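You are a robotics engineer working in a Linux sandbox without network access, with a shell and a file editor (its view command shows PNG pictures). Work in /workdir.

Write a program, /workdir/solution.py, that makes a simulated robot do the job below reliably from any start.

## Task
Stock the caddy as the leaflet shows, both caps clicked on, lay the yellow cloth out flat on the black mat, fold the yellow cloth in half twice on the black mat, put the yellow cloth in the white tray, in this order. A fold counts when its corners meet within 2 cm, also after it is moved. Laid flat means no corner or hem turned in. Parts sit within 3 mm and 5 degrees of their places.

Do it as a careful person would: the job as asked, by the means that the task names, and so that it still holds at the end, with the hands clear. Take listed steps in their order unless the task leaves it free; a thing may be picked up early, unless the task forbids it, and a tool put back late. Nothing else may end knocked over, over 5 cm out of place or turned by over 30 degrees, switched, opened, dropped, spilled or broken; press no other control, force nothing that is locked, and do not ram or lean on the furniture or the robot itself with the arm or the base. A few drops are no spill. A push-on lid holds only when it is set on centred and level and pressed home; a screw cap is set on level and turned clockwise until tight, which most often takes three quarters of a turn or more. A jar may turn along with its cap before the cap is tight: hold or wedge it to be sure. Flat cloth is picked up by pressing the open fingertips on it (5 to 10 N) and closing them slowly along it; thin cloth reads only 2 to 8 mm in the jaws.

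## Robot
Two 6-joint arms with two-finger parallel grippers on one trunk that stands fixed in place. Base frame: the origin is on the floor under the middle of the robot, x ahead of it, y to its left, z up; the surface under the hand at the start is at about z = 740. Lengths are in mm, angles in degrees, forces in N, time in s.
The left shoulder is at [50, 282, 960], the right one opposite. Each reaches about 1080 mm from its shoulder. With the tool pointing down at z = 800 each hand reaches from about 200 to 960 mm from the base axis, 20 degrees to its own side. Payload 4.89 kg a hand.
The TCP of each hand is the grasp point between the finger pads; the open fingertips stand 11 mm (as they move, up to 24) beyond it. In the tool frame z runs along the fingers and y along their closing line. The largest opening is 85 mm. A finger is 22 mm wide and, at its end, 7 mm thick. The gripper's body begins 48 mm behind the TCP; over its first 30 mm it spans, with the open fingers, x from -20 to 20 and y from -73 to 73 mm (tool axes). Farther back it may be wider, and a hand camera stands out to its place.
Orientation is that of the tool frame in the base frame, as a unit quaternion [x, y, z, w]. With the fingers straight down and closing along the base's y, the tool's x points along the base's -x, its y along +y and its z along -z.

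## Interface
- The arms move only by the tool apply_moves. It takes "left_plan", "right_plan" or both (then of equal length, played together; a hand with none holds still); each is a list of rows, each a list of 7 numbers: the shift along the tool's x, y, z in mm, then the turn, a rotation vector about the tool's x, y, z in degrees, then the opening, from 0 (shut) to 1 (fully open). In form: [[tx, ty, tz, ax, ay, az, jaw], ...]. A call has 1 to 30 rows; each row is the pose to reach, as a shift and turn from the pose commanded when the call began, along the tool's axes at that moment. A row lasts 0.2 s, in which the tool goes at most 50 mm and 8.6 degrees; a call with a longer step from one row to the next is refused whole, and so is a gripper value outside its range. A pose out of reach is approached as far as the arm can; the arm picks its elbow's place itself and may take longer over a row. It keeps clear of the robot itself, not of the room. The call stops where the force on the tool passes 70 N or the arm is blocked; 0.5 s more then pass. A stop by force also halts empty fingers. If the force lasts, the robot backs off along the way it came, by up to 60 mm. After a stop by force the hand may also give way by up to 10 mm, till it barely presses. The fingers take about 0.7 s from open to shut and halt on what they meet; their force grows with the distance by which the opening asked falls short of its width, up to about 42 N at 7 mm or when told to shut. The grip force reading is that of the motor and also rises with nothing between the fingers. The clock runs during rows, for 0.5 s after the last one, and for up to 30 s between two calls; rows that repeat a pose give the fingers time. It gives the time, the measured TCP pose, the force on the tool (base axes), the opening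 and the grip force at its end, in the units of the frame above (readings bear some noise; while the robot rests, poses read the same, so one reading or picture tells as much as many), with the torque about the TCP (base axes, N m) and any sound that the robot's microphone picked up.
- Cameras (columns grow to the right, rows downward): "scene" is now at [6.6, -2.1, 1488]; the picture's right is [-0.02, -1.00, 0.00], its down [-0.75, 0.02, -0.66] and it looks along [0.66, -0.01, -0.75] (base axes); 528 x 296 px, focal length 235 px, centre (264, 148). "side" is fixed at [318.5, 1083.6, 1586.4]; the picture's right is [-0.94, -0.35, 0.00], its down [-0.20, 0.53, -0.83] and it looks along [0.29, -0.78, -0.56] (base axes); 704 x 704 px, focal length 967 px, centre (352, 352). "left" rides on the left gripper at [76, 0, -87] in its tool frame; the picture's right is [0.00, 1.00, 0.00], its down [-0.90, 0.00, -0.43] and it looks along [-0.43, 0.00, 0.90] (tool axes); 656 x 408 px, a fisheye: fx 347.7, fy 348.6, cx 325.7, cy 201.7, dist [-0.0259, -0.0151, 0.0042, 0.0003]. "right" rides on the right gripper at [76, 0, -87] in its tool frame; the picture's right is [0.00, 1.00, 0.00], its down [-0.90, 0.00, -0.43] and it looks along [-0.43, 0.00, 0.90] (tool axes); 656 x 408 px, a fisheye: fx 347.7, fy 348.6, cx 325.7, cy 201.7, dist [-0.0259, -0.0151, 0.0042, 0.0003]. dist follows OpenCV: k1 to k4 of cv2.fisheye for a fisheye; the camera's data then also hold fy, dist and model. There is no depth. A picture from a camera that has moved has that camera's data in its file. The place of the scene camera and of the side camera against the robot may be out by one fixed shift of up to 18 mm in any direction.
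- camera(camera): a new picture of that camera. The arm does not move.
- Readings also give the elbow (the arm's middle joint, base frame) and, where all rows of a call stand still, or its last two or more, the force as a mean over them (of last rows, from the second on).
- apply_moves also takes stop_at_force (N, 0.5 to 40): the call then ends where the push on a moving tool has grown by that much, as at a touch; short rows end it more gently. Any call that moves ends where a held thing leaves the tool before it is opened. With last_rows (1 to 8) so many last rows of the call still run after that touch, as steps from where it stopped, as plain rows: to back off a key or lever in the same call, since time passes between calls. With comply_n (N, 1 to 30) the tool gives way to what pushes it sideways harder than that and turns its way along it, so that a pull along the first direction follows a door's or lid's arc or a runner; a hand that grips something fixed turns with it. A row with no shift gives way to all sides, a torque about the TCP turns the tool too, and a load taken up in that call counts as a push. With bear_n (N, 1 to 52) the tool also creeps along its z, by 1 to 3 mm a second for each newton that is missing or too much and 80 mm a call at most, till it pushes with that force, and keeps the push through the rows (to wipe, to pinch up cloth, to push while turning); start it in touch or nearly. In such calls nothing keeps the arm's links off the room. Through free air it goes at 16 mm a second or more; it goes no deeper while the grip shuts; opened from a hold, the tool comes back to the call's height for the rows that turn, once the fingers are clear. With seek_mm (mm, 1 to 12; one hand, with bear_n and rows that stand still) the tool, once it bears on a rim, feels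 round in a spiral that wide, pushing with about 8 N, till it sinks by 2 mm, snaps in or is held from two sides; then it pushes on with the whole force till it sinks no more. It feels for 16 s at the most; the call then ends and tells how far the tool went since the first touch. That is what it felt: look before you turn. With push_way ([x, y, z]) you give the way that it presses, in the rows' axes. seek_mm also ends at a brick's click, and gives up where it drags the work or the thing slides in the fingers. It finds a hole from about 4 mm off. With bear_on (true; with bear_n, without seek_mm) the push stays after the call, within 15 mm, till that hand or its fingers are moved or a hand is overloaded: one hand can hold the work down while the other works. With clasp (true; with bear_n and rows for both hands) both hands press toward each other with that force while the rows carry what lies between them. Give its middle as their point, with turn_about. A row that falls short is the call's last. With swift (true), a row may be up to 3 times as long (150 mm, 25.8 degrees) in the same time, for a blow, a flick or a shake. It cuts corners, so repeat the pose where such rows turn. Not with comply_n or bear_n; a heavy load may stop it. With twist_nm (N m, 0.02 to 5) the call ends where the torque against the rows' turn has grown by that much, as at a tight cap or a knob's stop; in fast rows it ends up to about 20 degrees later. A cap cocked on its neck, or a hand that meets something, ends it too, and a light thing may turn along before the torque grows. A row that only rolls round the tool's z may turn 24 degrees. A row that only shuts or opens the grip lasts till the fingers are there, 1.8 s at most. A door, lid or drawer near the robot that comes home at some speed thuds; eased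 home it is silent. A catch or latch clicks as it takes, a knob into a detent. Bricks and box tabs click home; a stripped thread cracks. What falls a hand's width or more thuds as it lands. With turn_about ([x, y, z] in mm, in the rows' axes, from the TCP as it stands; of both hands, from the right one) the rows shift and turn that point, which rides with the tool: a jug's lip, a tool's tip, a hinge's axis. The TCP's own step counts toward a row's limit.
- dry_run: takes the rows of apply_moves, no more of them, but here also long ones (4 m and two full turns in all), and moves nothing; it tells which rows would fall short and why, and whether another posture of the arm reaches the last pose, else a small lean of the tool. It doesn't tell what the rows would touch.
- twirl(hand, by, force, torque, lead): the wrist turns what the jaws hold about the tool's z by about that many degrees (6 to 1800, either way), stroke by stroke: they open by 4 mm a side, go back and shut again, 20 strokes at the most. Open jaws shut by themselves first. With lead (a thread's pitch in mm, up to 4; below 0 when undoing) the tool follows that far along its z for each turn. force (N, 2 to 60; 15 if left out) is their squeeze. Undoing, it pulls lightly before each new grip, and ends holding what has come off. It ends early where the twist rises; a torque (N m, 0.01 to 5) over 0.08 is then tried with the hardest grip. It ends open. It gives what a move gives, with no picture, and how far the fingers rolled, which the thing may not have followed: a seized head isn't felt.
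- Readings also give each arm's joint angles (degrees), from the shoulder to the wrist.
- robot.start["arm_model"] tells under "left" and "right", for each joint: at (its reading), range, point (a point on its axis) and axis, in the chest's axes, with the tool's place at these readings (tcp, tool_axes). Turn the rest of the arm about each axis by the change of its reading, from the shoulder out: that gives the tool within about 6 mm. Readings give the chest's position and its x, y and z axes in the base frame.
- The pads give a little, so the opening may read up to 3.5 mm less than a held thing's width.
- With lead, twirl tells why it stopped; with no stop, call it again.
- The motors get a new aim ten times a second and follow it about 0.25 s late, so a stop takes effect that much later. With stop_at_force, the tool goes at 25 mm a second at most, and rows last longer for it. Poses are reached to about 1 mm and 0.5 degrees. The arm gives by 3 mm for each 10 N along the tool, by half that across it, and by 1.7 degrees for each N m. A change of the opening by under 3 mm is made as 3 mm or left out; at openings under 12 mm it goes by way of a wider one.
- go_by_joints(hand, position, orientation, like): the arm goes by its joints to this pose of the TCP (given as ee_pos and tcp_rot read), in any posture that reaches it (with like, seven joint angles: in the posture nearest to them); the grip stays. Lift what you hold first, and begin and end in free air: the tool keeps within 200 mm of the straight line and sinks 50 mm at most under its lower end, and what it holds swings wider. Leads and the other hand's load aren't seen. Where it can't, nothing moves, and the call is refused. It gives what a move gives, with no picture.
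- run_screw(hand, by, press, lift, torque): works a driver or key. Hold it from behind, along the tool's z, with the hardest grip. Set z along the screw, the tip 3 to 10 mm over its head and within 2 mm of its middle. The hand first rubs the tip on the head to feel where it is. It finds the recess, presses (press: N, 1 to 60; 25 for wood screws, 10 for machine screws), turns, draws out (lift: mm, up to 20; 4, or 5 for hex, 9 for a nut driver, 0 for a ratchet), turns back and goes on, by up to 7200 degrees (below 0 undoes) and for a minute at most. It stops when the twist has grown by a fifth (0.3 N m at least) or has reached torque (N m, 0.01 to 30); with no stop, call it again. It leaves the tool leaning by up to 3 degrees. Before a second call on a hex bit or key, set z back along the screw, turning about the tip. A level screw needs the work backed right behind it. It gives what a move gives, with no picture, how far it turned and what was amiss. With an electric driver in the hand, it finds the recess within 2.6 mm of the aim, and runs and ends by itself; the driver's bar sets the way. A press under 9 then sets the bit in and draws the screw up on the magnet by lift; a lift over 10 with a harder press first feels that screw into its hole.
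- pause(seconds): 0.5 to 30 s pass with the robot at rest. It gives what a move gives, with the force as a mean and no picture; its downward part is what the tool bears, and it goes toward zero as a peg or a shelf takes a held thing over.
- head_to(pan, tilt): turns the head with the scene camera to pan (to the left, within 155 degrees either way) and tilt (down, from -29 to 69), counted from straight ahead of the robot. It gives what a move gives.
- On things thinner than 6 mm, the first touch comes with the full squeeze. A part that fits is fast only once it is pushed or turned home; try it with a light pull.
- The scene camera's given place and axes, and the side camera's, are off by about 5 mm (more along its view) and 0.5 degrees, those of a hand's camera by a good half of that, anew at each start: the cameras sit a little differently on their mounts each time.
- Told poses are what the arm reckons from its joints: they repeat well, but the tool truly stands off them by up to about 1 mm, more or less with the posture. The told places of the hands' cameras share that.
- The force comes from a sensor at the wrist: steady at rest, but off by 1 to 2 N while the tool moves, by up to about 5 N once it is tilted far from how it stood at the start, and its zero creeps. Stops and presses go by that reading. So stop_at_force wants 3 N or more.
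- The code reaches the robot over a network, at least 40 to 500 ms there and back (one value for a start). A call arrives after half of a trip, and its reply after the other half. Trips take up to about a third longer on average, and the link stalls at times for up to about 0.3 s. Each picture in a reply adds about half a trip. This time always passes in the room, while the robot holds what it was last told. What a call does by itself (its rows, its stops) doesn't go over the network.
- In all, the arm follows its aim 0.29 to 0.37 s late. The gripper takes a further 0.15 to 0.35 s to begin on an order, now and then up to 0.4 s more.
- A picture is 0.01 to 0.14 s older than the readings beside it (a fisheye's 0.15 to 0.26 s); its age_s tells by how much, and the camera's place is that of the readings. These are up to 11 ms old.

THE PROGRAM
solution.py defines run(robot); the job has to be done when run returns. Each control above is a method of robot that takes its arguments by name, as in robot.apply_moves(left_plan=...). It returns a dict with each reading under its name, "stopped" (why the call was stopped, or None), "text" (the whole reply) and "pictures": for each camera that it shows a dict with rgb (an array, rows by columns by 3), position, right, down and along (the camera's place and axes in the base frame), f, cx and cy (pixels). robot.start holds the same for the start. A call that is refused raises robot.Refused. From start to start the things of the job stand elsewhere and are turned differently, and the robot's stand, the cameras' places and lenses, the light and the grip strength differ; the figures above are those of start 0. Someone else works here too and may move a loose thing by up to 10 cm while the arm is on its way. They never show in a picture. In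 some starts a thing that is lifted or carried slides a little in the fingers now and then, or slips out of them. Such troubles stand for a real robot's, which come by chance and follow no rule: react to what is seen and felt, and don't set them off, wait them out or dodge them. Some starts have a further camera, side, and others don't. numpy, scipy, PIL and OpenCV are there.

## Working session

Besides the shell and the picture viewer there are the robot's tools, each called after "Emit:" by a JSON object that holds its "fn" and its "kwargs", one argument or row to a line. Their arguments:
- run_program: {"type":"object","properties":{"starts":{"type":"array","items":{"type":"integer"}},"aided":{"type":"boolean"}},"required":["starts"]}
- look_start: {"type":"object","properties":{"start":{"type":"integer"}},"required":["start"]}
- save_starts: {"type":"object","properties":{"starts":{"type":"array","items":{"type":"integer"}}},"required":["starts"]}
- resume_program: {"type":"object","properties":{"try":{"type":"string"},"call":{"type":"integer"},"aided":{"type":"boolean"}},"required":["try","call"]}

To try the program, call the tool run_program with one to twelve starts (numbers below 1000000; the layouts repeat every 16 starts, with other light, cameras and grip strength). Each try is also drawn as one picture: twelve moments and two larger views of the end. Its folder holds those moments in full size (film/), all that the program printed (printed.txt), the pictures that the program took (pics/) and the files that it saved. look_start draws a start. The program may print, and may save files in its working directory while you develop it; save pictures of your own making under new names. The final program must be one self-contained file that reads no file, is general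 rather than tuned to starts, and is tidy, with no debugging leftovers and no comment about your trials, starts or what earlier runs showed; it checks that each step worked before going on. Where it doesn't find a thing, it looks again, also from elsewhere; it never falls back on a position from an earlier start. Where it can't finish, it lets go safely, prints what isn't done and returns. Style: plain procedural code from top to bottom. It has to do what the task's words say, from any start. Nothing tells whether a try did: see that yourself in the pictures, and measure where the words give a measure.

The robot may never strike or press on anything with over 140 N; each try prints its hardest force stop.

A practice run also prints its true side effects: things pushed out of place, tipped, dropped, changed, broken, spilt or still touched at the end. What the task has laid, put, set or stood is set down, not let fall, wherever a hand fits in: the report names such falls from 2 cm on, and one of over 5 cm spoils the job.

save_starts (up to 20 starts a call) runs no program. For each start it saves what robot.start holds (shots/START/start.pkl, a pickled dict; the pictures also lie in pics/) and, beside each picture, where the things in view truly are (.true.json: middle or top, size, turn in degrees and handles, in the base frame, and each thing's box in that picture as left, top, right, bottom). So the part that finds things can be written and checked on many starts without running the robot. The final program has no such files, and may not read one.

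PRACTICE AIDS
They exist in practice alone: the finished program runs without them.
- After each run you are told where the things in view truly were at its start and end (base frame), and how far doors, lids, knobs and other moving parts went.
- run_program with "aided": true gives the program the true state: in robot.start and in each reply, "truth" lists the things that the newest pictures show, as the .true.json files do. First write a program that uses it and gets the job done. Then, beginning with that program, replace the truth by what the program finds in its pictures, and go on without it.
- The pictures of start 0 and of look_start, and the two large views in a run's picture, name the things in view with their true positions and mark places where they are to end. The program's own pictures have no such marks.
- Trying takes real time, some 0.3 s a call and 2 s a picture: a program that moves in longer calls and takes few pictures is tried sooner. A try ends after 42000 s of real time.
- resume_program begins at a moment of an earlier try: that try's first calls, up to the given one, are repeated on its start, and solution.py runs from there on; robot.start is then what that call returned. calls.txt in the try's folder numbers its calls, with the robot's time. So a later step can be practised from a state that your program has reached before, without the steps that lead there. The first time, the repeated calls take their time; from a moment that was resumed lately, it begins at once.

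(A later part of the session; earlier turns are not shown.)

```bash
cd /workdir && cat src/a_head.py src/b_motion.py src/c_vision.py
```

```text
"""Stock the cleaning caddy, then lay the yellow cloth flat, fold it twice and put it in the tray."""
import cv2
import numpy as np
from scipy.optimize import least_squares
from scipy.spatial.transform import Rotation

TABLE = 740.0
MAT = 742.0
UP = np.array([0.0, 0.0, 1.0])
HANDS = ("left", "right")
SIDE = {"left": 1, "right": -1}
ARM_BASE = {hand: np.array([60.0, 420.0 * side]) for hand, side in SIDE.items()}
WRIST_OFFSET = 133.0
FULL = 85.0  # widest opening of the jaws
CAMERA = np.array([76.0, 0.0, -87.0])  # place of a hand's camera in its tool frame

now = {}    # the latest readings
asked = {}  # the opening last asked of each hand, mm
mount = {}  # how each hand's camera sits off its told place: shift in mm, turn in degrees
neutral = {}  # the mat's colour in each hand's camera, which all other colours are judged against


class Stuck(Exception):
    """A step of the job can't be finished."""


# ---------------------------------------------------------------- geometry

def unit(v):
    v = np.asarray(v, float)
    return v / np.maximum(np.linalg.norm(v, axis=-1, keepdims=True), 1e-9)


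def length(v):
    return np.linalg.norm(v, axis=-1)


def heading(v):
    return np.degrees(np.arctan2(v[1], v[0]))


def toward(angle):
    a = np.radians(angle)
    return np.stack([np.cos(a), np.sin(a)], -1)


def wrap(angle, period=360):
    return (angle + period / 2) % period - period / 2


def at(xy, z):
    """Points with the given plan position at height z."""
    xy = np.asarray(xy, float)[..., :2]
    return np.concatenate([xy, np.broadcast_to(z, xy.shape[:-1])[..., None]], -1)


def turn(rotvec):
    return Rotation.from_rotvec(np.array(rotvec, float), degrees=True).as_matrix()


def rotvec(matrix):
    return Rotation.from_matrix(matrix).as_rotvec(degrees=True)


def swing(a, b):
    """The shortest turn that takes direction a to direction b."""
    axis = np.cross(a, b)
    return turn(unit(axis) * np.degrees(np.arctan2(length(axis), np.dot(a, b))))


def down(yaw, pitch=0.0):
    """Tool pointing down. Its camera looks toward yaw, and a negative pitch leans the fingers that way."""
    return turn(UP * yaw) @ turn([0, pitch, 0]) @ np.diag([-1.0, 1.0, -1.0])


def middle_yaw(hand, place):
    """The yaw at which the wrist is in the middle of its range when the tool points down at this place."""
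    out = np.asarray(place)[:2] - ARM_BASE[hand]
    return heading(out) + SIDE[hand] * np.degrees(np.arcsin(min(1, WRIST_OFFSET / length(out))))


def lean_and_yaw(hand, place, axes):
    lean = swing(-UP, axes[:, 2])
    middle = middle_yaw(hand, place)
    return np.r_[rotvec(lean), middle + wrap(heading(-(lean.T @ axes)[:, 0]) - middle)]


def overreach(hand, place, pointing=-UP):
    """By how much a place of the TCP, with the fingers pointing this way, is out of reach."""
    return length(place - 265 * (pointing + UP) - at(ARM_BASE[hand], 670)) - 912


def tip(opening):
    """How far the fingertips stand beyond the TCP."""
    return np.sqrt(57.15 ** 2 - (opening / 2 - 5.8) ** 2) - 32.8


def ramp(value, zero, one):
    return np.clip((value - zero) / (one - zero), 0, 1)


# ---------------------------------------------------------------- moving

def pose(hand, readings=now):
    return np.array(readings[hand + "_ee_pos"], float), Rotation.from_quat(readings[hand + "_tcp_rot"]).as_matrix()


def note(reply):
    now.clear()
    now.update(reply)


def fell_short(reply):
    return any("approached as far" in key for key in reply)


def as_rows(path, place, axes):
    return [[*map(float, (p - place) @ axes), *map(float, rotvec(axes.T @ a)), float(w / FULL)] for p, a, w in path]


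def play(robot, paths, **options):
    """Run one path of (place, axes, opening) a hand. True if it ran to its end."""
    for first in range(0, len(next(iter(paths.values()))), 30):
        plans = {hand + "_plan": as_rows(path[first:first + 30], *(path[first - 1][:2] if first else pose(hand)))
                 for hand, path in paths.items()}
        asked.update({hand: path[:first + 30][-1][2] for hand, path in paths.items()})
        note(robot.apply_moves(**plans, **options))
        if now["stopped"] or fell_short(now):
            return False
    return True


def go_through(robot, ways, step=45, ease=1, settle=0, **options):
    """Take each hand through its list of goals (place, axes, opening); what is None or left out stays as it is."""
    knots, openings = {}, dict(asked)
    for hand, goals in ways.items():
        state = [*pose(hand), asked[hand]]
        knots[hand] = []
        for goal in [(), *goals]:
            state = [old if new is None else new for old, new in zip(state, (*goal, None, None, None))]
            knots[hand].append(np.r_[state[0], lean_and_yaw(hand, *state[:2])])
        openings[hand] = state[2]
    spans = np.diff(list(knots.values()), axis=1)
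    rows = np.maximum(length(spans[..., :3]) / step, (length(spans[..., 3:6]) + np.abs(spans[..., 6])) / 8.2).max(0)
    times = np.r_[0, np.cumsum(rows + 1e-6)]
    count = int(np.ceil(times[-1]))
    ticks = times[-1] * np.r_[np.cumsum(np.convolve(np.ones(count) / count, np.ones(ease) / ease)), np.ones(settle)]
    paths = {}
    for hand in ways:
        states = np.transpose([np.interp(ticks, times, column) for column in np.transpose(knots[hand])])
        paths[hand] = [(v[:3], turn(v[3:6]) @ down(v[6]), openings[hand]) for v in states]
    return play(robot, paths, **options)


def go_all(robot, goals, **options):
    return go_through(robot, {hand: [goal] for hand, goal in goals.items()}, **options)


def go(robot, hand, place=None, axes=None, opening=None, **options):
    return go_all(robot, {hand: (place, axes, opening)}, **options)


def shift(robot, hand, by, **options):
    return go(robot, hand, pose(hand)[0] + by, **options)


def rise(robot, hands, z, **options):
    low = {hand: (at(pose(hand)[0], z),) for hand in hands if pose(hand)[0][2] < z - 3}
    return not low or go_all(robot, low, **options)


def jaws(robot, hands, opening):
    return play(robot, {hand: [(*pose(hand), opening)] for hand in hands})


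def park(robot, hands):
    rise(robot, hands, 900)
    go_all(robot, {hand: ([430, 440 * SIDE[hand], 1000], down(0), FULL) for hand in hands})


# ---------------------------------------------------------------- pictures

def make_view(picture, hand, readings):
    view = dict(picture, hand=hand)
    view["axes"] = np.array([picture["right"], picture["down"], picture["along"]], float)
    view["smooth"] = cv2.GaussianBlur(picture["rgb"].astype(np.float32), (0, 0), 0.8)
    view["tones"] = tones(view["smooth"])
    view["relief"] = tones(view["smooth"] + 20) * np.float32([1.6, 2.0, 1.0])
    place, axes = pose(hand, readings)
    half, end = readings[hand + "_width"] / 2, tip(readings[hand + "_width"])
    clear = np.ones(picture["rgb"].shape[:2], np.float32)
    for side in (-1, 1):
        pad = [(x, half + y, end + z) for x in (-12, 12) for y in (-1, 9) for z in (1, -45)]
        link = [(x, half + y, end + z) for x in (-15, 15) for y, z in ((0, -36), (9, -22), (30, -40), (36, -62), (0, -62))]
        for corners in (pad, link):
            pixels = project(view, place + (np.array(corners) * [1, side, 1]) @ axes.T)
            cv2.fillConvexPoly(clear, cv2.convexHull(np.round(pixels).astype(np.int32)), 0)
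    clear[:3] = clear[-25:] = clear[:, :3] = clear[:, -3:] = 0
    view["clear"] = clear
    return view


def look(robot, hand):
    return make_view(robot.camera(camera=hand)["pictures"][hand], hand, now)


def look_from(robot, hand, place, yaw, pitch=0.0):
    """Put the hand's camera at this place, or as near as it reaches, and take a picture."""
    axes = down(yaw, pitch)
    place = place - axes @ CAMERA
    while overreach(hand, place, axes[:, 2]) > 0:
        place = place + 10 * at(unit(ARM_BASE[hand] - place[:2]), 0)
    go(robot, hand, place, axes, settle=2)
    return look(robot, hand)


def look_both_ways(robot, hand, spot, z):
    """Two opposite views of one spot, which between them show how the camera sits on the hand."""
    yaws = middle_yaw(hand, spot) + np.array([-85, 85])
    if lean_and_yaw(hand, *pose(hand))[3] > yaws.mean():
        yaws = yaws[::-1]
    return [look_from(robot, hand, at(spot[:2] - CAMERA[0] * toward(yaw), z), yaw) for yaw in yaws]


def project(view, points, offset=None):
    """The pixels at which points of the base frame show."""
    offset = mount[view["hand"]] if offset is None else offset
    d = (points - np.asarray(view["position"])) @ (turn(offset[3:]) @ view["axes"]).T + offset[:3]
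    r = np.maximum(np.hypot(d[..., 0], d[..., 1]), 1e-9)
    angle = np.minimum(np.arctan2(r, d[..., 2]), 1.5)
    if view.get("model") == "fisheye":
        bent = angle * np.polyval([*view["dist"][::-1], 1], angle ** 2)
    else:
        bent = np.tan(angle)
    return d[..., :2] * (bent / r)[..., None] * [view["f"], view.get("fy", view["f"])] + [view["cx"], view["cy"]]


def sample(image, pixels):
    """Values of an image at pixels of any array shape; zero outside."""
    flat = np.asarray(pixels, np.float32).reshape(-1, 2)
    block = np.pad(flat, ((0, 256 - len(flat) % 256), (0, 0))).reshape(-1, 256, 2)
    values = cv2.remap(image, block, None, cv2.INTER_LINEAR).reshape(-1, *image.shape[2:])
    return values[:len(flat)].reshape(*pixels.shape[:-1], *image.shape[2:])


def plan_grid(low, high, step):
    """Plan positions, indexed by x and y."""
    return np.stack(np.meshgrid(*(np.arange(a, b, step) for a, b in zip(low, high)), indexing="ij"), -1).astype(float)


def tones(rgb):
    """Warmth, greenness and lightness, on a log scale so that light and colour cast only add to them."""
    r, g, b = np.moveaxis(np.log(rgb + 8), -1, 0)
    return np.stack([r - b, g - (r + b) / 2, g], -1)


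def balance(views):
    """Take the black mat, the dark area in front of the robot, as the camera's neutral colour."""
    spots = at(plan_grid((420, -200), (840, 220), 8), MAT)
    seen = np.vstack([sample(v["tones"], project(v, spots))[shown(v, spots) > 0.99] for v in views])
    dark = seen[:, 2] < np.percentile(seen[:, 2], 20) + 0.25
    neutral[views[0]["hand"]] = np.median(seen[dark], 0)


COLOURS = {  # for warmth, greenness and lightness: the edges (none, full) of each colour
    "teal": ([(-0.1, -0.3)], [(0.14, 0.24)], [(-0.1, 0.3)]),
    "blue": ([(-0.06, -0.18)], [(0.2, 0.14)], []),
    "white": ([(0.42, 0.28), (-0.12, -0.03)], [(0.15, 0.09)], [(0.25, 0.5)]),
    "bristle": ([(0.42, 0.28), (-0.02, 0.07)], [(0.15, 0.09)], [(0.7, 0.45)]),
    "brown": ([(0.62, 0.76), (1.25, 1.1)], [(-0.08, 0.0), (0.22, 0.15)], []),
    "red": ([(0.3, 0.55)], [(-0.03, -0.14)], []),
    "green": ([(-0.35, -0.2), (0.4, 0.25)], [(0.07, 0.16)], []),
    "black": ([(0.35, 0.2), (-0.3, -0.15)], [(0.18, 0.1)], [(0.55, 0.35)]),
    "wood": ([(0.33, 0.45), (0.85, 0.72)], [(0.02, 0.05), (0.16, 0.12)], []),
    "yellow": ([(0.55, 0.8)], [(0.14, 0.24)], []),
}


def colour_at(view, colour, points):
    """How much each point shows this colour, from 0 to 1."""
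    if colour not in view:
        tone = view["tones"] - neutral[view["hand"]]
        share = view["clear"].copy()
        for k, limits in enumerate(COLOURS[colour]):
            for none, full in limits:
                share *= ramp(tone[..., k], none, full)
        view[colour] = share
    return sample(view[colour], project(view, points))


def shown(view, points):
    return colour_at(view, "clear", points)


def edge_pixels(view, points, tangents):
    pixels = project(view, points)
    return pixels, unit(project(view, points + 0.1 * tangents) - pixels)[..., ::-1] * [1, -1]


def edge_support(view, points, tangents):
    """How clearly the picture has edges along these points, summed over their last axis."""
    pixels, normals = edge_pixels(view, points, tangents)
    across, along = (length(sample(view["relief"], pixels + 1.3 * d) - sample(view["relief"], pixels - 1.3 * d))
                     for d in (normals, normals[..., ::-1] * [1, -1]))
    return (np.tanh(np.maximum(across - 1.5 * along, 0) / 0.2) * shown(view, points)).sum(-1)


def nearest_edges(view, points, tangents, reach):
    """For each point of a model's edges: the strongest edge across it, the edge's normal, and whether there is one."""
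    pixels, normals = edge_pixels(view, points, tangents)
    steps = np.arange(-reach - 2.25, reach + 2.3, 0.125)
    lines = [sample(view[kind], pixels[:, None] + steps[:, None] * normals[:, None]) for kind in ("relief", "smooth")]
    contrast, slope = (length(line[:, 16:] - line[:, :-16]) for line in lines)
    steps = steps[8:-8]
    peak = (contrast >= np.roll(contrast, 1, 1)) & (contrast >= np.roll(contrast, -1, 1)) & (np.abs(steps) < reach + 0.7)
    merit = contrast * peak * (1 - 0.3 * (steps / (reach + 2)) ** 2)
    # The log scale finds edges in any light but draws them toward their dark side; the plain values place them.
    close = np.abs(steps - steps[merit.argmax(1), None]) <= 1.25
    found = pixels + steps[(slope * close).argmax(1), None] * normals
    in_view = shown(view, points) > 0.5
    return found, normals, in_view & (merit.max(1) > 0.06), in_view


def fit_edges(views, edges_of, place, axes, slack, reaches=(6, 4, 2.5, 1.5), calibrate=False):
    """Move a model till its edges lie on those in the views.

    slack: how far it may shift (mm) and turn (degrees) along and about its own axes.
    Gives the place, the axes and the share of its edges that were met. With calibrate, the camera's mount is fitted too.
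    """
    hand = views[0]["hand"]
    x = np.r_[np.zeros(6), mount[hand] if calibrate else []]
    prior = np.r_[slack, [3, 3, 4, 0.3, 0.3, 0.3] if calibrate else []]

    def moved(x):
        return place + axes @ x[:3], axes @ turn(x[3:6])

    def misses(x):
        p, a = moved(x)
        offset = x[6:] if calibrate else None
        return np.concatenate([((project(view, p + points @ a.T, offset) - found) * normals).sum(1)
                               for view, points, found, normals in matches])

    for reach in reaches:
        p, a = moved(x)
        matches, count = [], 0
        for view in views:
            points, tangents = edges_of((view["position"] - p) @ a)
            found, normals, good, in_view = nearest_edges(view, p + points @ a.T, tangents @ a.T, reach)
            matches.append((view, points[good], found[good], normals[good]))
            count += in_view.sum()
        scale = reach / 3

        def costs(x):
            miss = misses(x)
            return np.r_[np.sign(miss) * np.sqrt(np.log1p((miss / scale) ** 2)), x / prior]

        x = least_squares(costs, x, x_scale=prior, max_nfev=12).x
        if calibrate:
            mount[hand] = x[6:]
    return (*moved(x), (np.abs(misses(x)) < 0.8).sum() / max(count, 20))


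def ring(centre, radius, count=40):
    out = at(toward(np.arange(count) * 360 / count), 0)
    return centre + radius * out, np.cross(UP, out)


def frame_edges(half_x, half_y, trim, count):
    """Points and tangents along the sides of a rectangle, short of its corners."""
    corners = np.array([[1, 1, 0], [-1, 1, 0], [-1, -1, 0], [1, -1, 0]]) * [half_x, half_y, 0]
    sides = []
    for a, b in zip(corners, np.roll(corners, -1, 0)):
        along = unit(b - a)
        sides.append((np.linspace(a + trim * along, b - trim * along, count), np.tile(along, (count, 1))))
    return sides


def joined(curves):
    return np.vstack([c[0] for c in curves]), np.vstack([c[1] for c in curves])


def match_plan(views, colour, z, low, high, pattern, radius, yaws, step):
    """The best place, yaw and score for a flat pattern of one colour at height z.

    pattern gives, for positions in the thing's own frame, 1 where the colour belongs, -1 where it doesn't, else 0.
    """
    grid = plan_grid(low, high, step)
    seen = sum(shown(view, at(grid, z)) for view in views)
    image = (2 * sum(colour_at(view, colour, at(grid, z)) for view in views) - seen) / np.maximum(seen, 1)
    reach = step * np.ceil(radius / step)
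    around = plan_grid((-reach, -reach), (reach + 1, reach + 1), step)
    best = None, 0.0, -1.0
    for yaw in yaws:
        kernel = pattern(around @ turn(UP * yaw)[:2, :2]).astype(np.float32)
        kernel /= np.where(kernel > 0, 2 * (kernel > 0).sum(), 2 * (kernel < 0).sum())
        score = cv2.filter2D(image, -1, kernel, borderType=cv2.BORDER_CONSTANT)
        if score.max() > best[2]:
            best = grid[np.unravel_index(score.argmax(), score.shape)], yaw, score.max()
    return best


def outside_box(xy, half_x, half_y):
    """How far positions lie outside a rectangle; negative inside."""
    return np.maximum(np.abs(xy[..., 0]) - half_x, np.abs(xy[..., 1]) - half_y)


# ---------------------------------------------------------------- the mat

MAT_HALF = (229.0, 249.5)


def mat_edges(eye):
    return joined(frame_edges(*MAT_HALF, 20, 60))


def mat_pattern(xy):
    out = outside_box(xy, *MAT_HALF)
    return np.where((out > -40) & (out < 15), -np.sign(out), 0)


def find_mat(robot, hand):
    """Find the mat with this hand's camera and calibrate that on it. Gives its middle and axes."""
    side, views = SIDE[hand], []
    for place, yaw, pitch in (((610, 130 * side, 1150), -90 * side, 12), ((520, 0, 1150), 0, 5),
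                              ((680, 0, 1150), 0, 15), ((560, -80 * side, 1150), -90 * side, 12)):
        views.append(look_from(robot, hand, place, yaw, pitch))
        if len(views) == 2:
            balance(views)
        if len(views) >= 2:
            middle, yaw, score = match_plan(views, "black", MAT, (200, -500), (1100, 500), mat_pattern, 360, range(-30, 31, 2), 5)
            if score > 0.3:
                break
    else:
        raise Stuck("the black mat was not found")
    slack = [10, 10, 0.05, 0.05, 0.05, 3]
    *mat, met = fit_edges(views, mat_edges, at(middle, MAT), turn(UP * yaw), slack, (9, 6, 4, 2.5, 1.5), True)
    views += look_both_ways(robot, hand, on_mat(mat, -185, 205 * side), 980)
    *mat, met = fit_edges(views, mat_edges, *mat, slack, (6, 4, 2.5, 1.5), True)
    trace("mat", hand, score, mat[0], heading(mat[1][:, 0]), met, mount[hand], neutral[hand])
    return mat


def on_mat(mat, x, y):
    return (mat[0] + mat[1] @ [x, y, 0])[:2]


def in_mat(mat, points):
    """Plan positions in the mat's own frame."""
    return (np.asarray(points)[..., :2] - mat[0][:2]) @ mat[1][:2, :2]


def floor_at(mat, point):
    return MAT if outside_box(in_mat(mat, point), *MAT_HALF) < 0 else TABLE
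```

```bash
cd /workdir && cat src/f_outline.py src/g_handle.py src/h_spread.py
```

```text
# ---------------------------------------------------------------- seeing the cloth

CLOTH = 290.0  # the length of its sides


def left_of(v):
    return np.stack([-v[..., 1], v[..., 0]], -1)


def area_of(outline):
    return cv2.contourArea(np.float32(outline), True)


def depth_in(outline, point):
    """How far a point lies inside an outline; negative outside."""
    return cv2.pointPolygonTest(np.float32(outline), (float(point[0]), float(point[1])), True)


def trace_outline(views, low, high, z=MAT + 2):
    """The cloth's outline in plan, anticlockwise with a point every 2 mm, and whether all of it was in view."""
    grid = at(plan_grid(low, high, 1.5), z)
    seen = sum(shown(view, grid) for view in views)
    weights = [shown(view, grid) * unit(view["position"] - grid)[..., 2] ** 16 for view in views]
    yellow = sum(w * colour_at(view, "yellow", grid) for w, view in zip(weights, views)) / (sum(weights) + 1e-12)
    blobs = cv2.findContours(np.uint8(cv2.GaussianBlur(yellow, (0, 0), 0.7).T > 0.5), cv2.RETR_EXTERNAL, cv2.CHAIN_APPROX_NONE)[0]
    cells = max(blobs, key=cv2.contourArea)[:, 0] if blobs else None
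    if cells is None or cv2.contourArea(cells) < 900:
        return None, False
    whole = (cv2.erode(np.uint8(seen > 0.5), np.ones((7, 7)))[tuple(cells.T)] == 0).sum() < 4
    points = np.mean([np.roll(grid[tuple(cells.T)][:, :2], k, 0) for k in (-1, 0, 1)], 0)
    points = points if area_of(points) > 0 else points[::-1]
    along = np.r_[0, np.cumsum(length(np.diff(points, axis=0)))]
    return np.transpose([np.interp(np.arange(0, along[-1], 2), along, column) for column in points.T]), whole


def see_cloth(robot, mat, hand="right"):
    """The cloth's outline, from as many views as it takes to see all of it."""
    views, outline = [], None
    for x, y, pitch in ((-170, 50 * SIDE[hand], 5), (-10, 70 * SIDE[hand], 0), (50, -330, -12), (-170, -330, 5), (-60, 150, -10)):
        if hand == "right" or y > -200:
            rise(robot, [hand], 900)
            views.append(look_from(robot, hand, at(on_mat(mat, x, y), 1170), 0, pitch))
            outline, whole = trace_outline(views, mat[0][:2] - [330, 600], mat[0][:2] + [560, 450])
            if whole and len(views) > 1:
                break
    if outline is None:
        raise Stuck("the yellow cloth was not found")
    trace("outline", len(views), whole, area_of(outline) / CLOTH ** 2, in_mat(mat, outline).min(0), in_mat(mat, outline).max(0))
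    keep("outline", (views, outline))
    return outline


def corners_of(outline):
    """The outline's sharp corners: their index, place, the ways of the sides before and after, and their angle."""
    before, after = np.roll(outline, 18, 0) - outline, np.roll(outline, -18, 0) - outline
    angles = (heading(before.T) - heading(after.T)) % 360
    sharpest = angles <= np.min([np.roll(angles, k) for k in range(-12, 13)], 0)
    corners = []
    for i in np.flatnonzero(sharpest & (angles < 128)):
        sides = [outline[(i + way * np.arange(6, 31)) % len(outline)] for way in (-1, 1)]
        back, ahead = (unit(side[-8:].mean(0) - side[:8].mean(0)) for side in sides)
        corners.append(dict(index=i, place=outline[i], back=back, ahead=ahead, angle=(heading(back) - heading(ahead)) % 360))
    return corners


def stretch_of(outline, first, last):
    return outline[np.arange(first, first + (last - first) % len(outline) + 1) % len(outline)]


def bow_of(points):
    """How far a stretch of outline strays from the straight line between its ends."""
    return np.abs((points - points[0]) @ left_of(unit(points[-1] - points[0]))).max()


def whole_hems(outline):
    """The stretches of the outline that look like a whole hem: their two corners, and how far they are from perfect."""
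    corners, hems = corners_of(outline), []
    for a, b in zip(corners, corners[1:] + corners[:1]):
        span = length(b["place"] - a["place"])
        if CLOTH - 50 < span < CLOTH + 14:
            bow = bow_of(stretch_of(outline, a["index"], b["index"]))
            flaw = abs(span - CLOTH) / 40 + bow / 30 + (abs(a["angle"] - 90) + abs(b["angle"] - 90)) / 40
            if flaw < 2.2:
                hems.append((a, b, flaw))
    return hems


def quad_of(outline):
    """The corners, anticlockwise, of the four-sided figure whose sides best follow the outline."""
    corners = cv2.boxPoints(cv2.minAreaRect(np.float32(outline))).astype(float)
    corners = corners if area_of(corners) > 0 else corners[::-1]
    ends = [length(outline - corner).argmin() for corner in corners]
    lines = []
    for k in range(4):
        side = stretch_of(outline, ends[k], ends[(k + 1) % 4])
        if len(side) < 20:
            return corners
        way, point = cv2.fitLine(np.float32(side[4:-4]), cv2.DIST_HUBER, 0, 0.01, 0.01).reshape(2, 2)
        lines.append(np.r_[left_of(way), -left_of(way) @ point])
    meets = np.cross(np.roll(lines, 1, 0), lines)
    return meets[:, :2] / meets[:, 2:] if np.abs(meets[:, 2]).min() > 0.5 else corners


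def quad_toward(outline, way):
    """The outline's four corners, anticlockwise, beginning with the two that lie farthest back along a way."""
    quad = quad_of(outline)
    return np.roll(quad, -((quad + np.roll(quad, -1, 0)) @ way).argmin(), 0)


def sides_of(quad):
    return length(np.roll(quad, -1, 0) - quad)


def nearest_on(outline, point):
    return outline[length(outline - point).argmin()]


def turned_in(outline):
    """Where corners and hems fall short of the outline's four-sided figure: how far, the place, and the way outward."""
    quad, flaws = quad_of(outline), []
    for a, b in zip(quad, np.roll(quad, -1, 0)):
        flaws.append((-depth_in(outline, a), a, unit(a - quad.mean(0))))
        worst = min(np.linspace(a, b, 21)[4:-4], key=lambda point: depth_in(outline, point))
        flaws.append((-depth_in(outline, worst), worst, left_of(unit(a - b))))
    trace("flat?", area_of(outline) / CLOTH ** 2, sides_of(quad), np.array([flaw[0] for flaw in flaws[1::2]]), np.array([flaw[0] for flaw in flaws[::2]]))
    return [flaw for flaw in flaws if flaw[0] > 8.5]


def on_the_mat(mat, outline):
    return outside_box(in_mat(mat, outline), *MAT_HALF).max() < -3


def lies_flat(outline):
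    """Whether the whole cloth is spread out, with no corner or hem turned in."""
    return area_of(outline) > 0.96 * CLOTH ** 2 and sides_of(quad_of(outline)).min() > CLOTH - 10 and not turned_in(outline)


def lies_folded(outline, folds):
    """Whether the outline is that of the cloth folded in half so often. Layers that are askew make it too large."""
    quad = quad_of(outline)
    halves = CLOTH / 2 + 3
    surplus = np.sort(sides_of(quad)) - [halves, halves, *[CLOTH if folds == 1 else halves] * 2]
    ragged = max(abs(depth_in(quad, point)) for point in outline)
    blunt = max(-depth_in(outline, corner) for corner in quad)
    trace("folded?", folds, surplus, ragged, blunt)
    return -12 < surplus.min() and surplus.max() < 14 and ragged < 12 and blunt < 16


def still_there(view, outline, place):
    """Whether the cloth near a place still lies as the outline has it."""
    spots = plan_grid(place[:2] - 70, place[:2] + 71, 10).reshape(-1, 2)
    depths = np.array([depth_in(outline, spot) for spot in spots])
    telling = (np.abs(depths) > 12) & (shown(view, at(spots, MAT)) > 0.9)
    agree = ((colour_at(view, "yellow", at(spots, MAT)) > 0.4) == (depths > 0))[telling]
    trace("still there", agree.mean(), len(agree))
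    return agree.sum() >= 0.8 * len(agree)


# ---------------------------------------------------------------- handling the cloth

TRAY_HALF = 102.5
TRAY_RIM = 764.0
BITE = 32.0  # how much of a hem is gathered into the jaws


def tray_pattern(xy):
    out = outside_box(xy, TRAY_HALF, TRAY_HALF)
    return np.where((out > -30) & (out < 12), -np.sign(out), 0)


def find_tray(robot, mat):
    """The middle of the tray's rim, and its axes."""
    for x, y in ((-70, -365), (-130, -440), (20, -300)):
        spot = on_mat(mat, x, y)
        for _ in range(2):
            rise(robot, ["right"], 900)
            view = look_from(robot, "right", at(spot, 1120), 0, 22)
            before = spot
            spot, yaw, score = match_plan([view], "white", TRAY_RIM, spot - 280, spot + 280, tray_pattern, 170, range(-44, 46, 2), 3)
            trace("tray", spot, yaw, score)
            if score < 0.5:
                break
            if length(spot - before) < 50:
                return at(spot, TRAY_RIM), turn(UP * yaw)
    raise Stuck("the white tray was not found")


def off_caddy(room, points):
    return outside_box(in_mat(room["caddy"], points), *CADDY_HALF)


def awkwardness(room, hand, points):
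    """How far points lie out of a hand's reach, off the table or too near to what stands on it."""
    x, y = in_mat(room["mat"], points).T
    off_rim = np.abs(outside_box(in_mat(room["tray"], points), TRAY_HALF, TRAY_HALF))
    limits = [overreach(hand, at(points, 840)), -MAT_HALF[0] + 12 - x, x - np.where(y > -330, 220, 300), -480 - y,
              4 * (30 - off_rim), 4 * (60 - off_caddy(room, points))]
    return np.maximum(limits, 0).sum(0)


def fingertips(hand):
    place, axes = pose(hand)
    return place + axes[:, 2] * tip(0)


def tips_at(point, yaw, lean=(0.0, 0.0)):
    """The pose with the shut fingertips at a point and the hand leaning toward lean, whose length is in degrees."""
    axes = turn(at(left_of(np.asarray(lean, float)), 0)) @ down(yaw)
    return point - axes[:, 2] * tip(0), axes


def grip_at(room, anchor, outward, liked=50):
    """A way to set the fingers on the cloth: the inner one at anchor, the outer one outward of it, and the yaw."""
    yaw = liked + wrap(heading(outward) + 90 - liked, 180)
    room_for_camera = [off_caddy(room, anchor + 20 * outward + side * CAMERA[0] * toward(yaw)) for side in (-1, 1)]
    return anchor, outward, yaw + 180 * (room_for_camera[0] < min(35, room_for_camera[1]))


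def stance(grip, opening, z, drop):
    """The goal that has the inner fingertip over the grip's anchor at height z, and the outer one lower by drop."""
    anchor, outward, yaw = grip
    axes = tips_at(np.zeros(3), yaw, outward * np.degrees(drop / max(opening + 7, 23)))[1]
    return at(anchor, z) - axes[:, 2] * tip(opening) + axes[:, 1] * np.sign(axes[:2, 1] @ outward) * opening / 2, axes, opening


def hover(robot, grips, opening, drop):
    """Bring the fingers down to just over the cloth. True if nothing was in the way."""
    high = 900 if any(length(pose(hand)[0][:2] - grip[0]) > 90 for hand, grip in grips.items()) else 830
    rise(robot, grips, high)
    ways = {hand: [stance(grip, opening, z, drop) for z in (high - 25, high - 35, MAT + 50)] for hand, grip in grips.items()}
    if not go_through(robot, ways, settle=1):
        return False
    go_all(robot, {hand: stance(grip, opening, MAT + 12, drop) for hand, grip in grips.items()}, step=5, stop_at_force=6)
    return all(pose(hand)[0][2] - tip(opening) < MAT + 18 for hand in grips)


def work_fingers(robot, grips, openings, drop):
    """Press the fingers on the cloth and take them through these openings, while the inner ones stay in their places."""
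    first = openings[0]
    play(robot, {hand: [(*pose(hand), first)] * 9 for hand in grips}, bear_n=7)
    levels = {hand: pose(hand)[0][2] - stance(grip, first, 0, drop)[0][2] for hand, grip in grips.items()}
    trace("levels", np.array(list(levels.values())) - MAT)
    play(robot, {hand: [stance(grip, opening, levels[hand], drop) for opening in openings] for hand, grip in grips.items()}, bear_n=7)


def has_cloth(hand):
    return asked[hand] == 0 and now[hand + "_width"] > 0.4


def pinch(robot, outline, grips, bite=BITE, drop=0.5):
    """Gather the cloth between each anchor and the edge into the jaws. True if all hands then hold it."""
    todo, opening = grips, bite + 10
    for _ in range(2):
        if not hover(robot, todo, opening, drop):
            return False
        if todo is grips and not all(still_there(look(robot, hand), outline, grip[0]) for hand, grip in grips.items()):
            return False
        work_fingers(robot, todo, [*np.linspace(opening, 12, int(opening / 6)), 0, 0, 0, 0], drop)
        go_all(robot, {hand: (pose(hand)[0] + 12 * UP,) for hand in todo}, step=5)
        keep("shot", [look(robot, hand) for hand in todo])
        todo = {hand: (anchor - 8 * outward, outward, yaw) for hand, (anchor, outward, yaw) in todo.items() if not has_cloth(hand)}
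        opening += 12
        if not todo:
            break
    return all(has_cloth(hand) for hand in grips)


def iron(robot, grips, widest):
    """Hold the cloth with the inner fingers and smooth it outward with the outer ones."""
    if hover(robot, grips, 12, -1.3):
        work_fingers(robot, grips, np.linspace(12, widest, int(widest / 6)), -1.3)
    rise(robot, grips, 830)
    keep("shot", [look(robot, hand) for hand in grips])


def carry(robot, ways, **options):
    """Take the cloth through way points. True if the hands got there and still hold it."""
    return go_through(robot, ways, **options) and all(has_cloth(hand) for hand in ways)


def leave_cloth(robot, mat, hands):
    """Bring whatever cloth these hands hold down to the table, open them and lift them clear."""
    holding = [hand for hand in hands if has_cloth(hand)]
    if holding:
        over_table = {hand: pose(hand)[0] + mat[1][:, 0] * max(0, -195 - in_mat(mat, fingertips(hand))[0]) for hand in holding}
        go_all(robot, {hand: (at(place, min(place[2], 860)),) for hand, place in over_table.items()}, ease=2)
        go_all(robot, {hand: (at(place, min(place[2], 790)),) for hand, place in over_table.items()}, step=5, stop_at_force=5)
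    if any(asked[hand] == 0 for hand in hands):
        jaws(robot, hands, 50)
    rise(robot, hands, 900, step=30)


# ---------------------------------------------------------------- laying the cloth out

def middle_for_cloth(mat, caddy):
    """Where on the mat to lay the cloth: in easy reach of both hands and well away from the caddy."""
    caddy_y = in_mat(mat, [on_mat(caddy, x, 0) for x in (-CADDY_HALF[0], CADDY_HALF[0])])[:, 1].min()
    return np.clip(635 - mat[0][0], -55, 40), np.clip(caddy_y - 250, -70, -30)


def tip_grip(room, outline, point, bite, liked=50):
    inward = unit(outline[length(outline - point) < 50].mean(0) - point)
    if depth_in(outline, point + 25 * inward) < 5:
        inward = unit(outline.mean(0) - point)
    return grip_at(room, point + bite * inward, -inward, liked)


def take_tip(robot, room, outline, hand, merit, liked=50):
    """Pinch the cloth at that point of its outline which has the most merit and is not awkward to get at."""
    awkward = awkwardness(room, hand, outline)
    best = (merit - 3 * awkward).argmax()
    trace("tip", in_mat(room["mat"], outline[best]), awkward[best])
    return awkward[best] < 25 and pinch(robot, outline, {hand: tip_grip(room, outline, outline[best], V["tip"], liked)}, V["tip"])


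def take_outermost(robot, room, outline, attempt):
    """Pinch one of the cloth's outermost tips with the right hand; another one at each attempt."""
    merit = length(outline - outline.mean(0))
    for _ in range(attempt % 3):
        merit[length(outline - outline[(merit - 3 * awkwardness(room, "right", outline)).argmax()]) < 40] -= 150
    return take_tip(robot, room, outline, "right", merit)


def lay_train(robot, mat):
    """Let the cloth hang from the right hand and drag it across the mat, so that it trails out straight."""
    far, near = on_mat(mat, 165, 50), on_mat(mat, -255, -200)
    lean = -45 * unit(far - ARM_BASE["right"])
    lift = [(at(pose("right")[0], 930) + at(lean, 0),), tips_at(at(on_mat(mat, 60, -120), MAT + 390), 60, lean), tips_at(at(far, MAT + 370), 60, lean)]
    drag = [tips_at(at((far + near) / 2, MAT + 130), 60), tips_at(at(near, MAT + 45), 60)]
    return carry(robot, {"right": lift}, step=35, ease=5, settle=2) and carry(robot, {"right": drag}, ease=2)


def take_trailing_corner(robot, room, hand, spot, merit_of, liked):
    """While the other hand holds the cloth, look at a spot on the mat and pinch the best point of the outline."""
    mat = room["mat"]
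    view = look_from(robot, hand, at(on_mat(mat, *spot), 1130), 0, 12)
    outline, _ = trace_outline([view], mat[0][:2] - [220, 300], mat[0][:2] + [280, 280])
    keep("outline", ([view], outline))
    if outline is None:
        return False
    apart = length(outline - fingertips(HANDS[hand == "left"])[:2])
    return apart.max() > 210 and take_tip(robot, room, outline, hand, merit_of(outline, apart) - 1e4 * (apart < 200), liked)


def between_hands(room, span, x, z, lean=0.0):
    """Poses of both hands, side by side over the mat and leaning toward the robot."""
    mat, yaw = room["mat"], heading(room["mat"][1][:, 0])
    return {hand: tips_at(at(on_mat(mat, x, room["middle"][1] + side * span / 2), MAT + z), yaw + 90, -lean * toward(yaw))
            for hand, side in SIDE.items()}


def span_now():
    return length(fingertips("left") - fingertips("right"))


def carry_between(robot, room, stations, span=None, **options):
    poses = [between_hands(room, span or span_now(), *station) for station in stations]
    return carry(robot, {hand: [both[hand] for both in poses] for hand in HANDS}, **options)


def hang_between(robot, room, widest):
    """Lift the cloth by both hands, swing it round till it hangs across the mat, and draw it out."""
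    left, right = fingertips("left"), fingertips("right")
    first, last = heading(left - right), heading(room["mat"][1][:, 1])
    yaws = {hand: lean_and_yaw(hand, *pose(hand))[3] for hand in HANDS}
    ways = {hand: [] for hand in HANDS}
    for share, z in ((0, 70), (0.25, 180), (0.5, 250), (0.75, 300), (1, 320)):
        middle = (1 - share) * (left + right)[:2] / 2 + share * on_mat(room["mat"], *room["middle"])
        across = toward(first + share * wrap(last - first)) * (span_now() / 2 - 8 * np.sin(np.pi * share))
        for hand, side in SIDE.items():
            ways[hand].append(tips_at(at(middle + side * across, MAT + z), (1 - share) * yaws[hand] + share * last))
    if not carry(robot, ways, step=35, ease=4):
        return False
    if span_now() < widest - 10:
        carry_between(robot, room, [(room["middle"][0], 320)], widest, step=3, stop_at_force=3)
    keep("shot", robot.camera(camera="scene"))
    return all(has_cloth(hand) for hand in HANDS)


def lay_down(robot, room):
    """Lay the hanging cloth down toward the robot, and sweep the hem that was held out flat."""
    near, far = room["middle"][0] - CLOTH / 2, room["middle"][0] + CLOTH / 2
    if carry_between(robot, room, [(far + 45, 310, 20), (far + 45, 280, 20), (near + 80, 45), (near + 30, 7)], ease=3):
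        jaws(robot, HANDS, 50)
        sweep = [room["mat"][1] @ step for step in ((0, 0, -3), (-65, 0, -3), (-80, 0, 30))]
        go_through(robot, {hand: [(pose(hand)[0] + step,) for step in sweep] for hand in HANDS}, step=12)


def open_out(robot, room):
    """From the right hand's hold on any part of the cloth, get hold of two neighbouring corners and lay it down.

    What trails farthest behind one hand is a corner. What trails farthest behind a line drawn through a corner
    is a neighbour of that corner.
    """
    def behind_hand(outline, apart):
        return apart

    def behind_line(outline, apart):
        return in_mat(room["mat"], outline)[:, 0] - np.maximum(apart - CLOTH, 0)

    if not (lay_train(robot, room["mat"]) and take_trailing_corner(robot, room, "left", (0, 0), behind_hand, 30)
            and hang_between(robot, room, 300)
            and carry_between(robot, room, [(170, 310, 20), (170, 260, 20), (-90, 100), (-190, 60)], ease=3)):
        return
    leave_cloth(robot, room["mat"], ["right"])
    if take_trailing_corner(robot, room, "right", (10, -70), behind_line, 90) and hang_between(robot, room, CLOTH - 40):
        lay_down(robot, room)


def hem_grips(room, outline, left, right, outward, margins=(14, 14), likes=None):
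    """Grips for both hands on the hem between two corners."""
    along = unit(left - right)
    points = left - margins[0] * along, right + margins[1] * along
    return {hand: grip_at(room, nearest_on(outline, point) - BITE * outward, outward, liked)
            for hand, point, liked in zip(HANDS, points, likes or [heading(along)] * 2)}


def handy(room, grips):
    return all(awkwardness(room, hand, grip[0] + 20 * grip[1]) == 0 for hand, grip in grips.items())


def best_hem(room, outline):
    """Grips on the hem that promises most. The far one is liked best, for laying by it turns what is tucked under up."""
    if area_of(outline) > 0.88 * CLOTH ** 2:
        quad = quad_of(outline)
        short = [max(0, -depth_in(outline, corner)) for corner in quad]
        hems = [(quad[k - 1], quad[k], 1.3 * short[k - 1], 1.3 * short[k], (short[k - 1] + short[k]) / 80) for k in range(4)]
    else:
        hems = [(a["place"], b["place"], 0, 0, flaw) for a, b, flaw in whole_hems(outline)]
    choices = []
    for a, b, short_a, short_b, flaw in hems:
        outward = left_of(unit(a - b))
        for left, right, shorts in ((a, b, (short_a, short_b)), (b, a, (short_b, short_a))):
            grips = hem_grips(room, outline, left, right, outward, np.clip(shorts, 15, 45))
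            if -5 < heading(left - right) < 130 and handy(room, grips):
                choices.append((flaw - 0.5 * outward[0], grips))
    trace("hems", [round(float(hem[-1]), 2) for hem in hems], [round(float(choice[0]), 2) for choice in choices])
    return min(choices, key=lambda choice: choice[0])[1] if choices else None


def iron_out(robot, room, flaws):
    """Smooth out corners and hems that are turned in on top."""
    for short, place, outward in flaws:
        hand = min(HANDS, key=lambda hand: length(place - ARM_BASE[hand]))
        if awkwardness(room, hand, place - 15 * outward) == 0:
            park(robot, [other for other in HANDS if other != hand])
            iron(robot, {hand: grip_at(room, place - (2 * short + 28) * outward, outward)}, min(2 * short + 32, 84))


def spread_cloth(robot, room, outline):
    """Work on the cloth till it lies flat on the mat, ready to be folded. Gives its outline."""
    mat = room["mat"]
    starts = lays = ironings = 0
    for _ in range(40):
        if lies_flat(outline) and on_the_mat(mat, outline) and plan_first_fold(room, outline):
            return outline
        flaws = turned_in(outline) if area_of(outline) > 0.88 * CLOTH ** 2 else []
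        grips = best_hem(room, outline) if area_of(outline) > 0.4 * CLOTH ** 2 and lays < 5 else None
        if flaws and ironings == 0:
            trace("DO iron")
            iron_out(robot, room, flaws)
            ironings += 1
        elif grips:
            trace("DO hem")
            if pinch(robot, outline, grips) and hang_between(robot, room, 0):
                lay_down(robot, room)
            lays, ironings = lays + 1, 0
        else:
            trace("DO open")
            if take_outermost(robot, room, outline, starts):
                open_out(robot, room)
            starts, lays, ironings = starts + 1, 0, 0
        outline = stand_back(robot, mat)
    raise Stuck("the cloth could not be laid out flat")


def stand_back(robot, mat):
    """Let go of the cloth and see how it lies."""
    leave_cloth(robot, mat, HANDS)
    park(robot, ["left"])
    return see_cloth(robot, mat)
```

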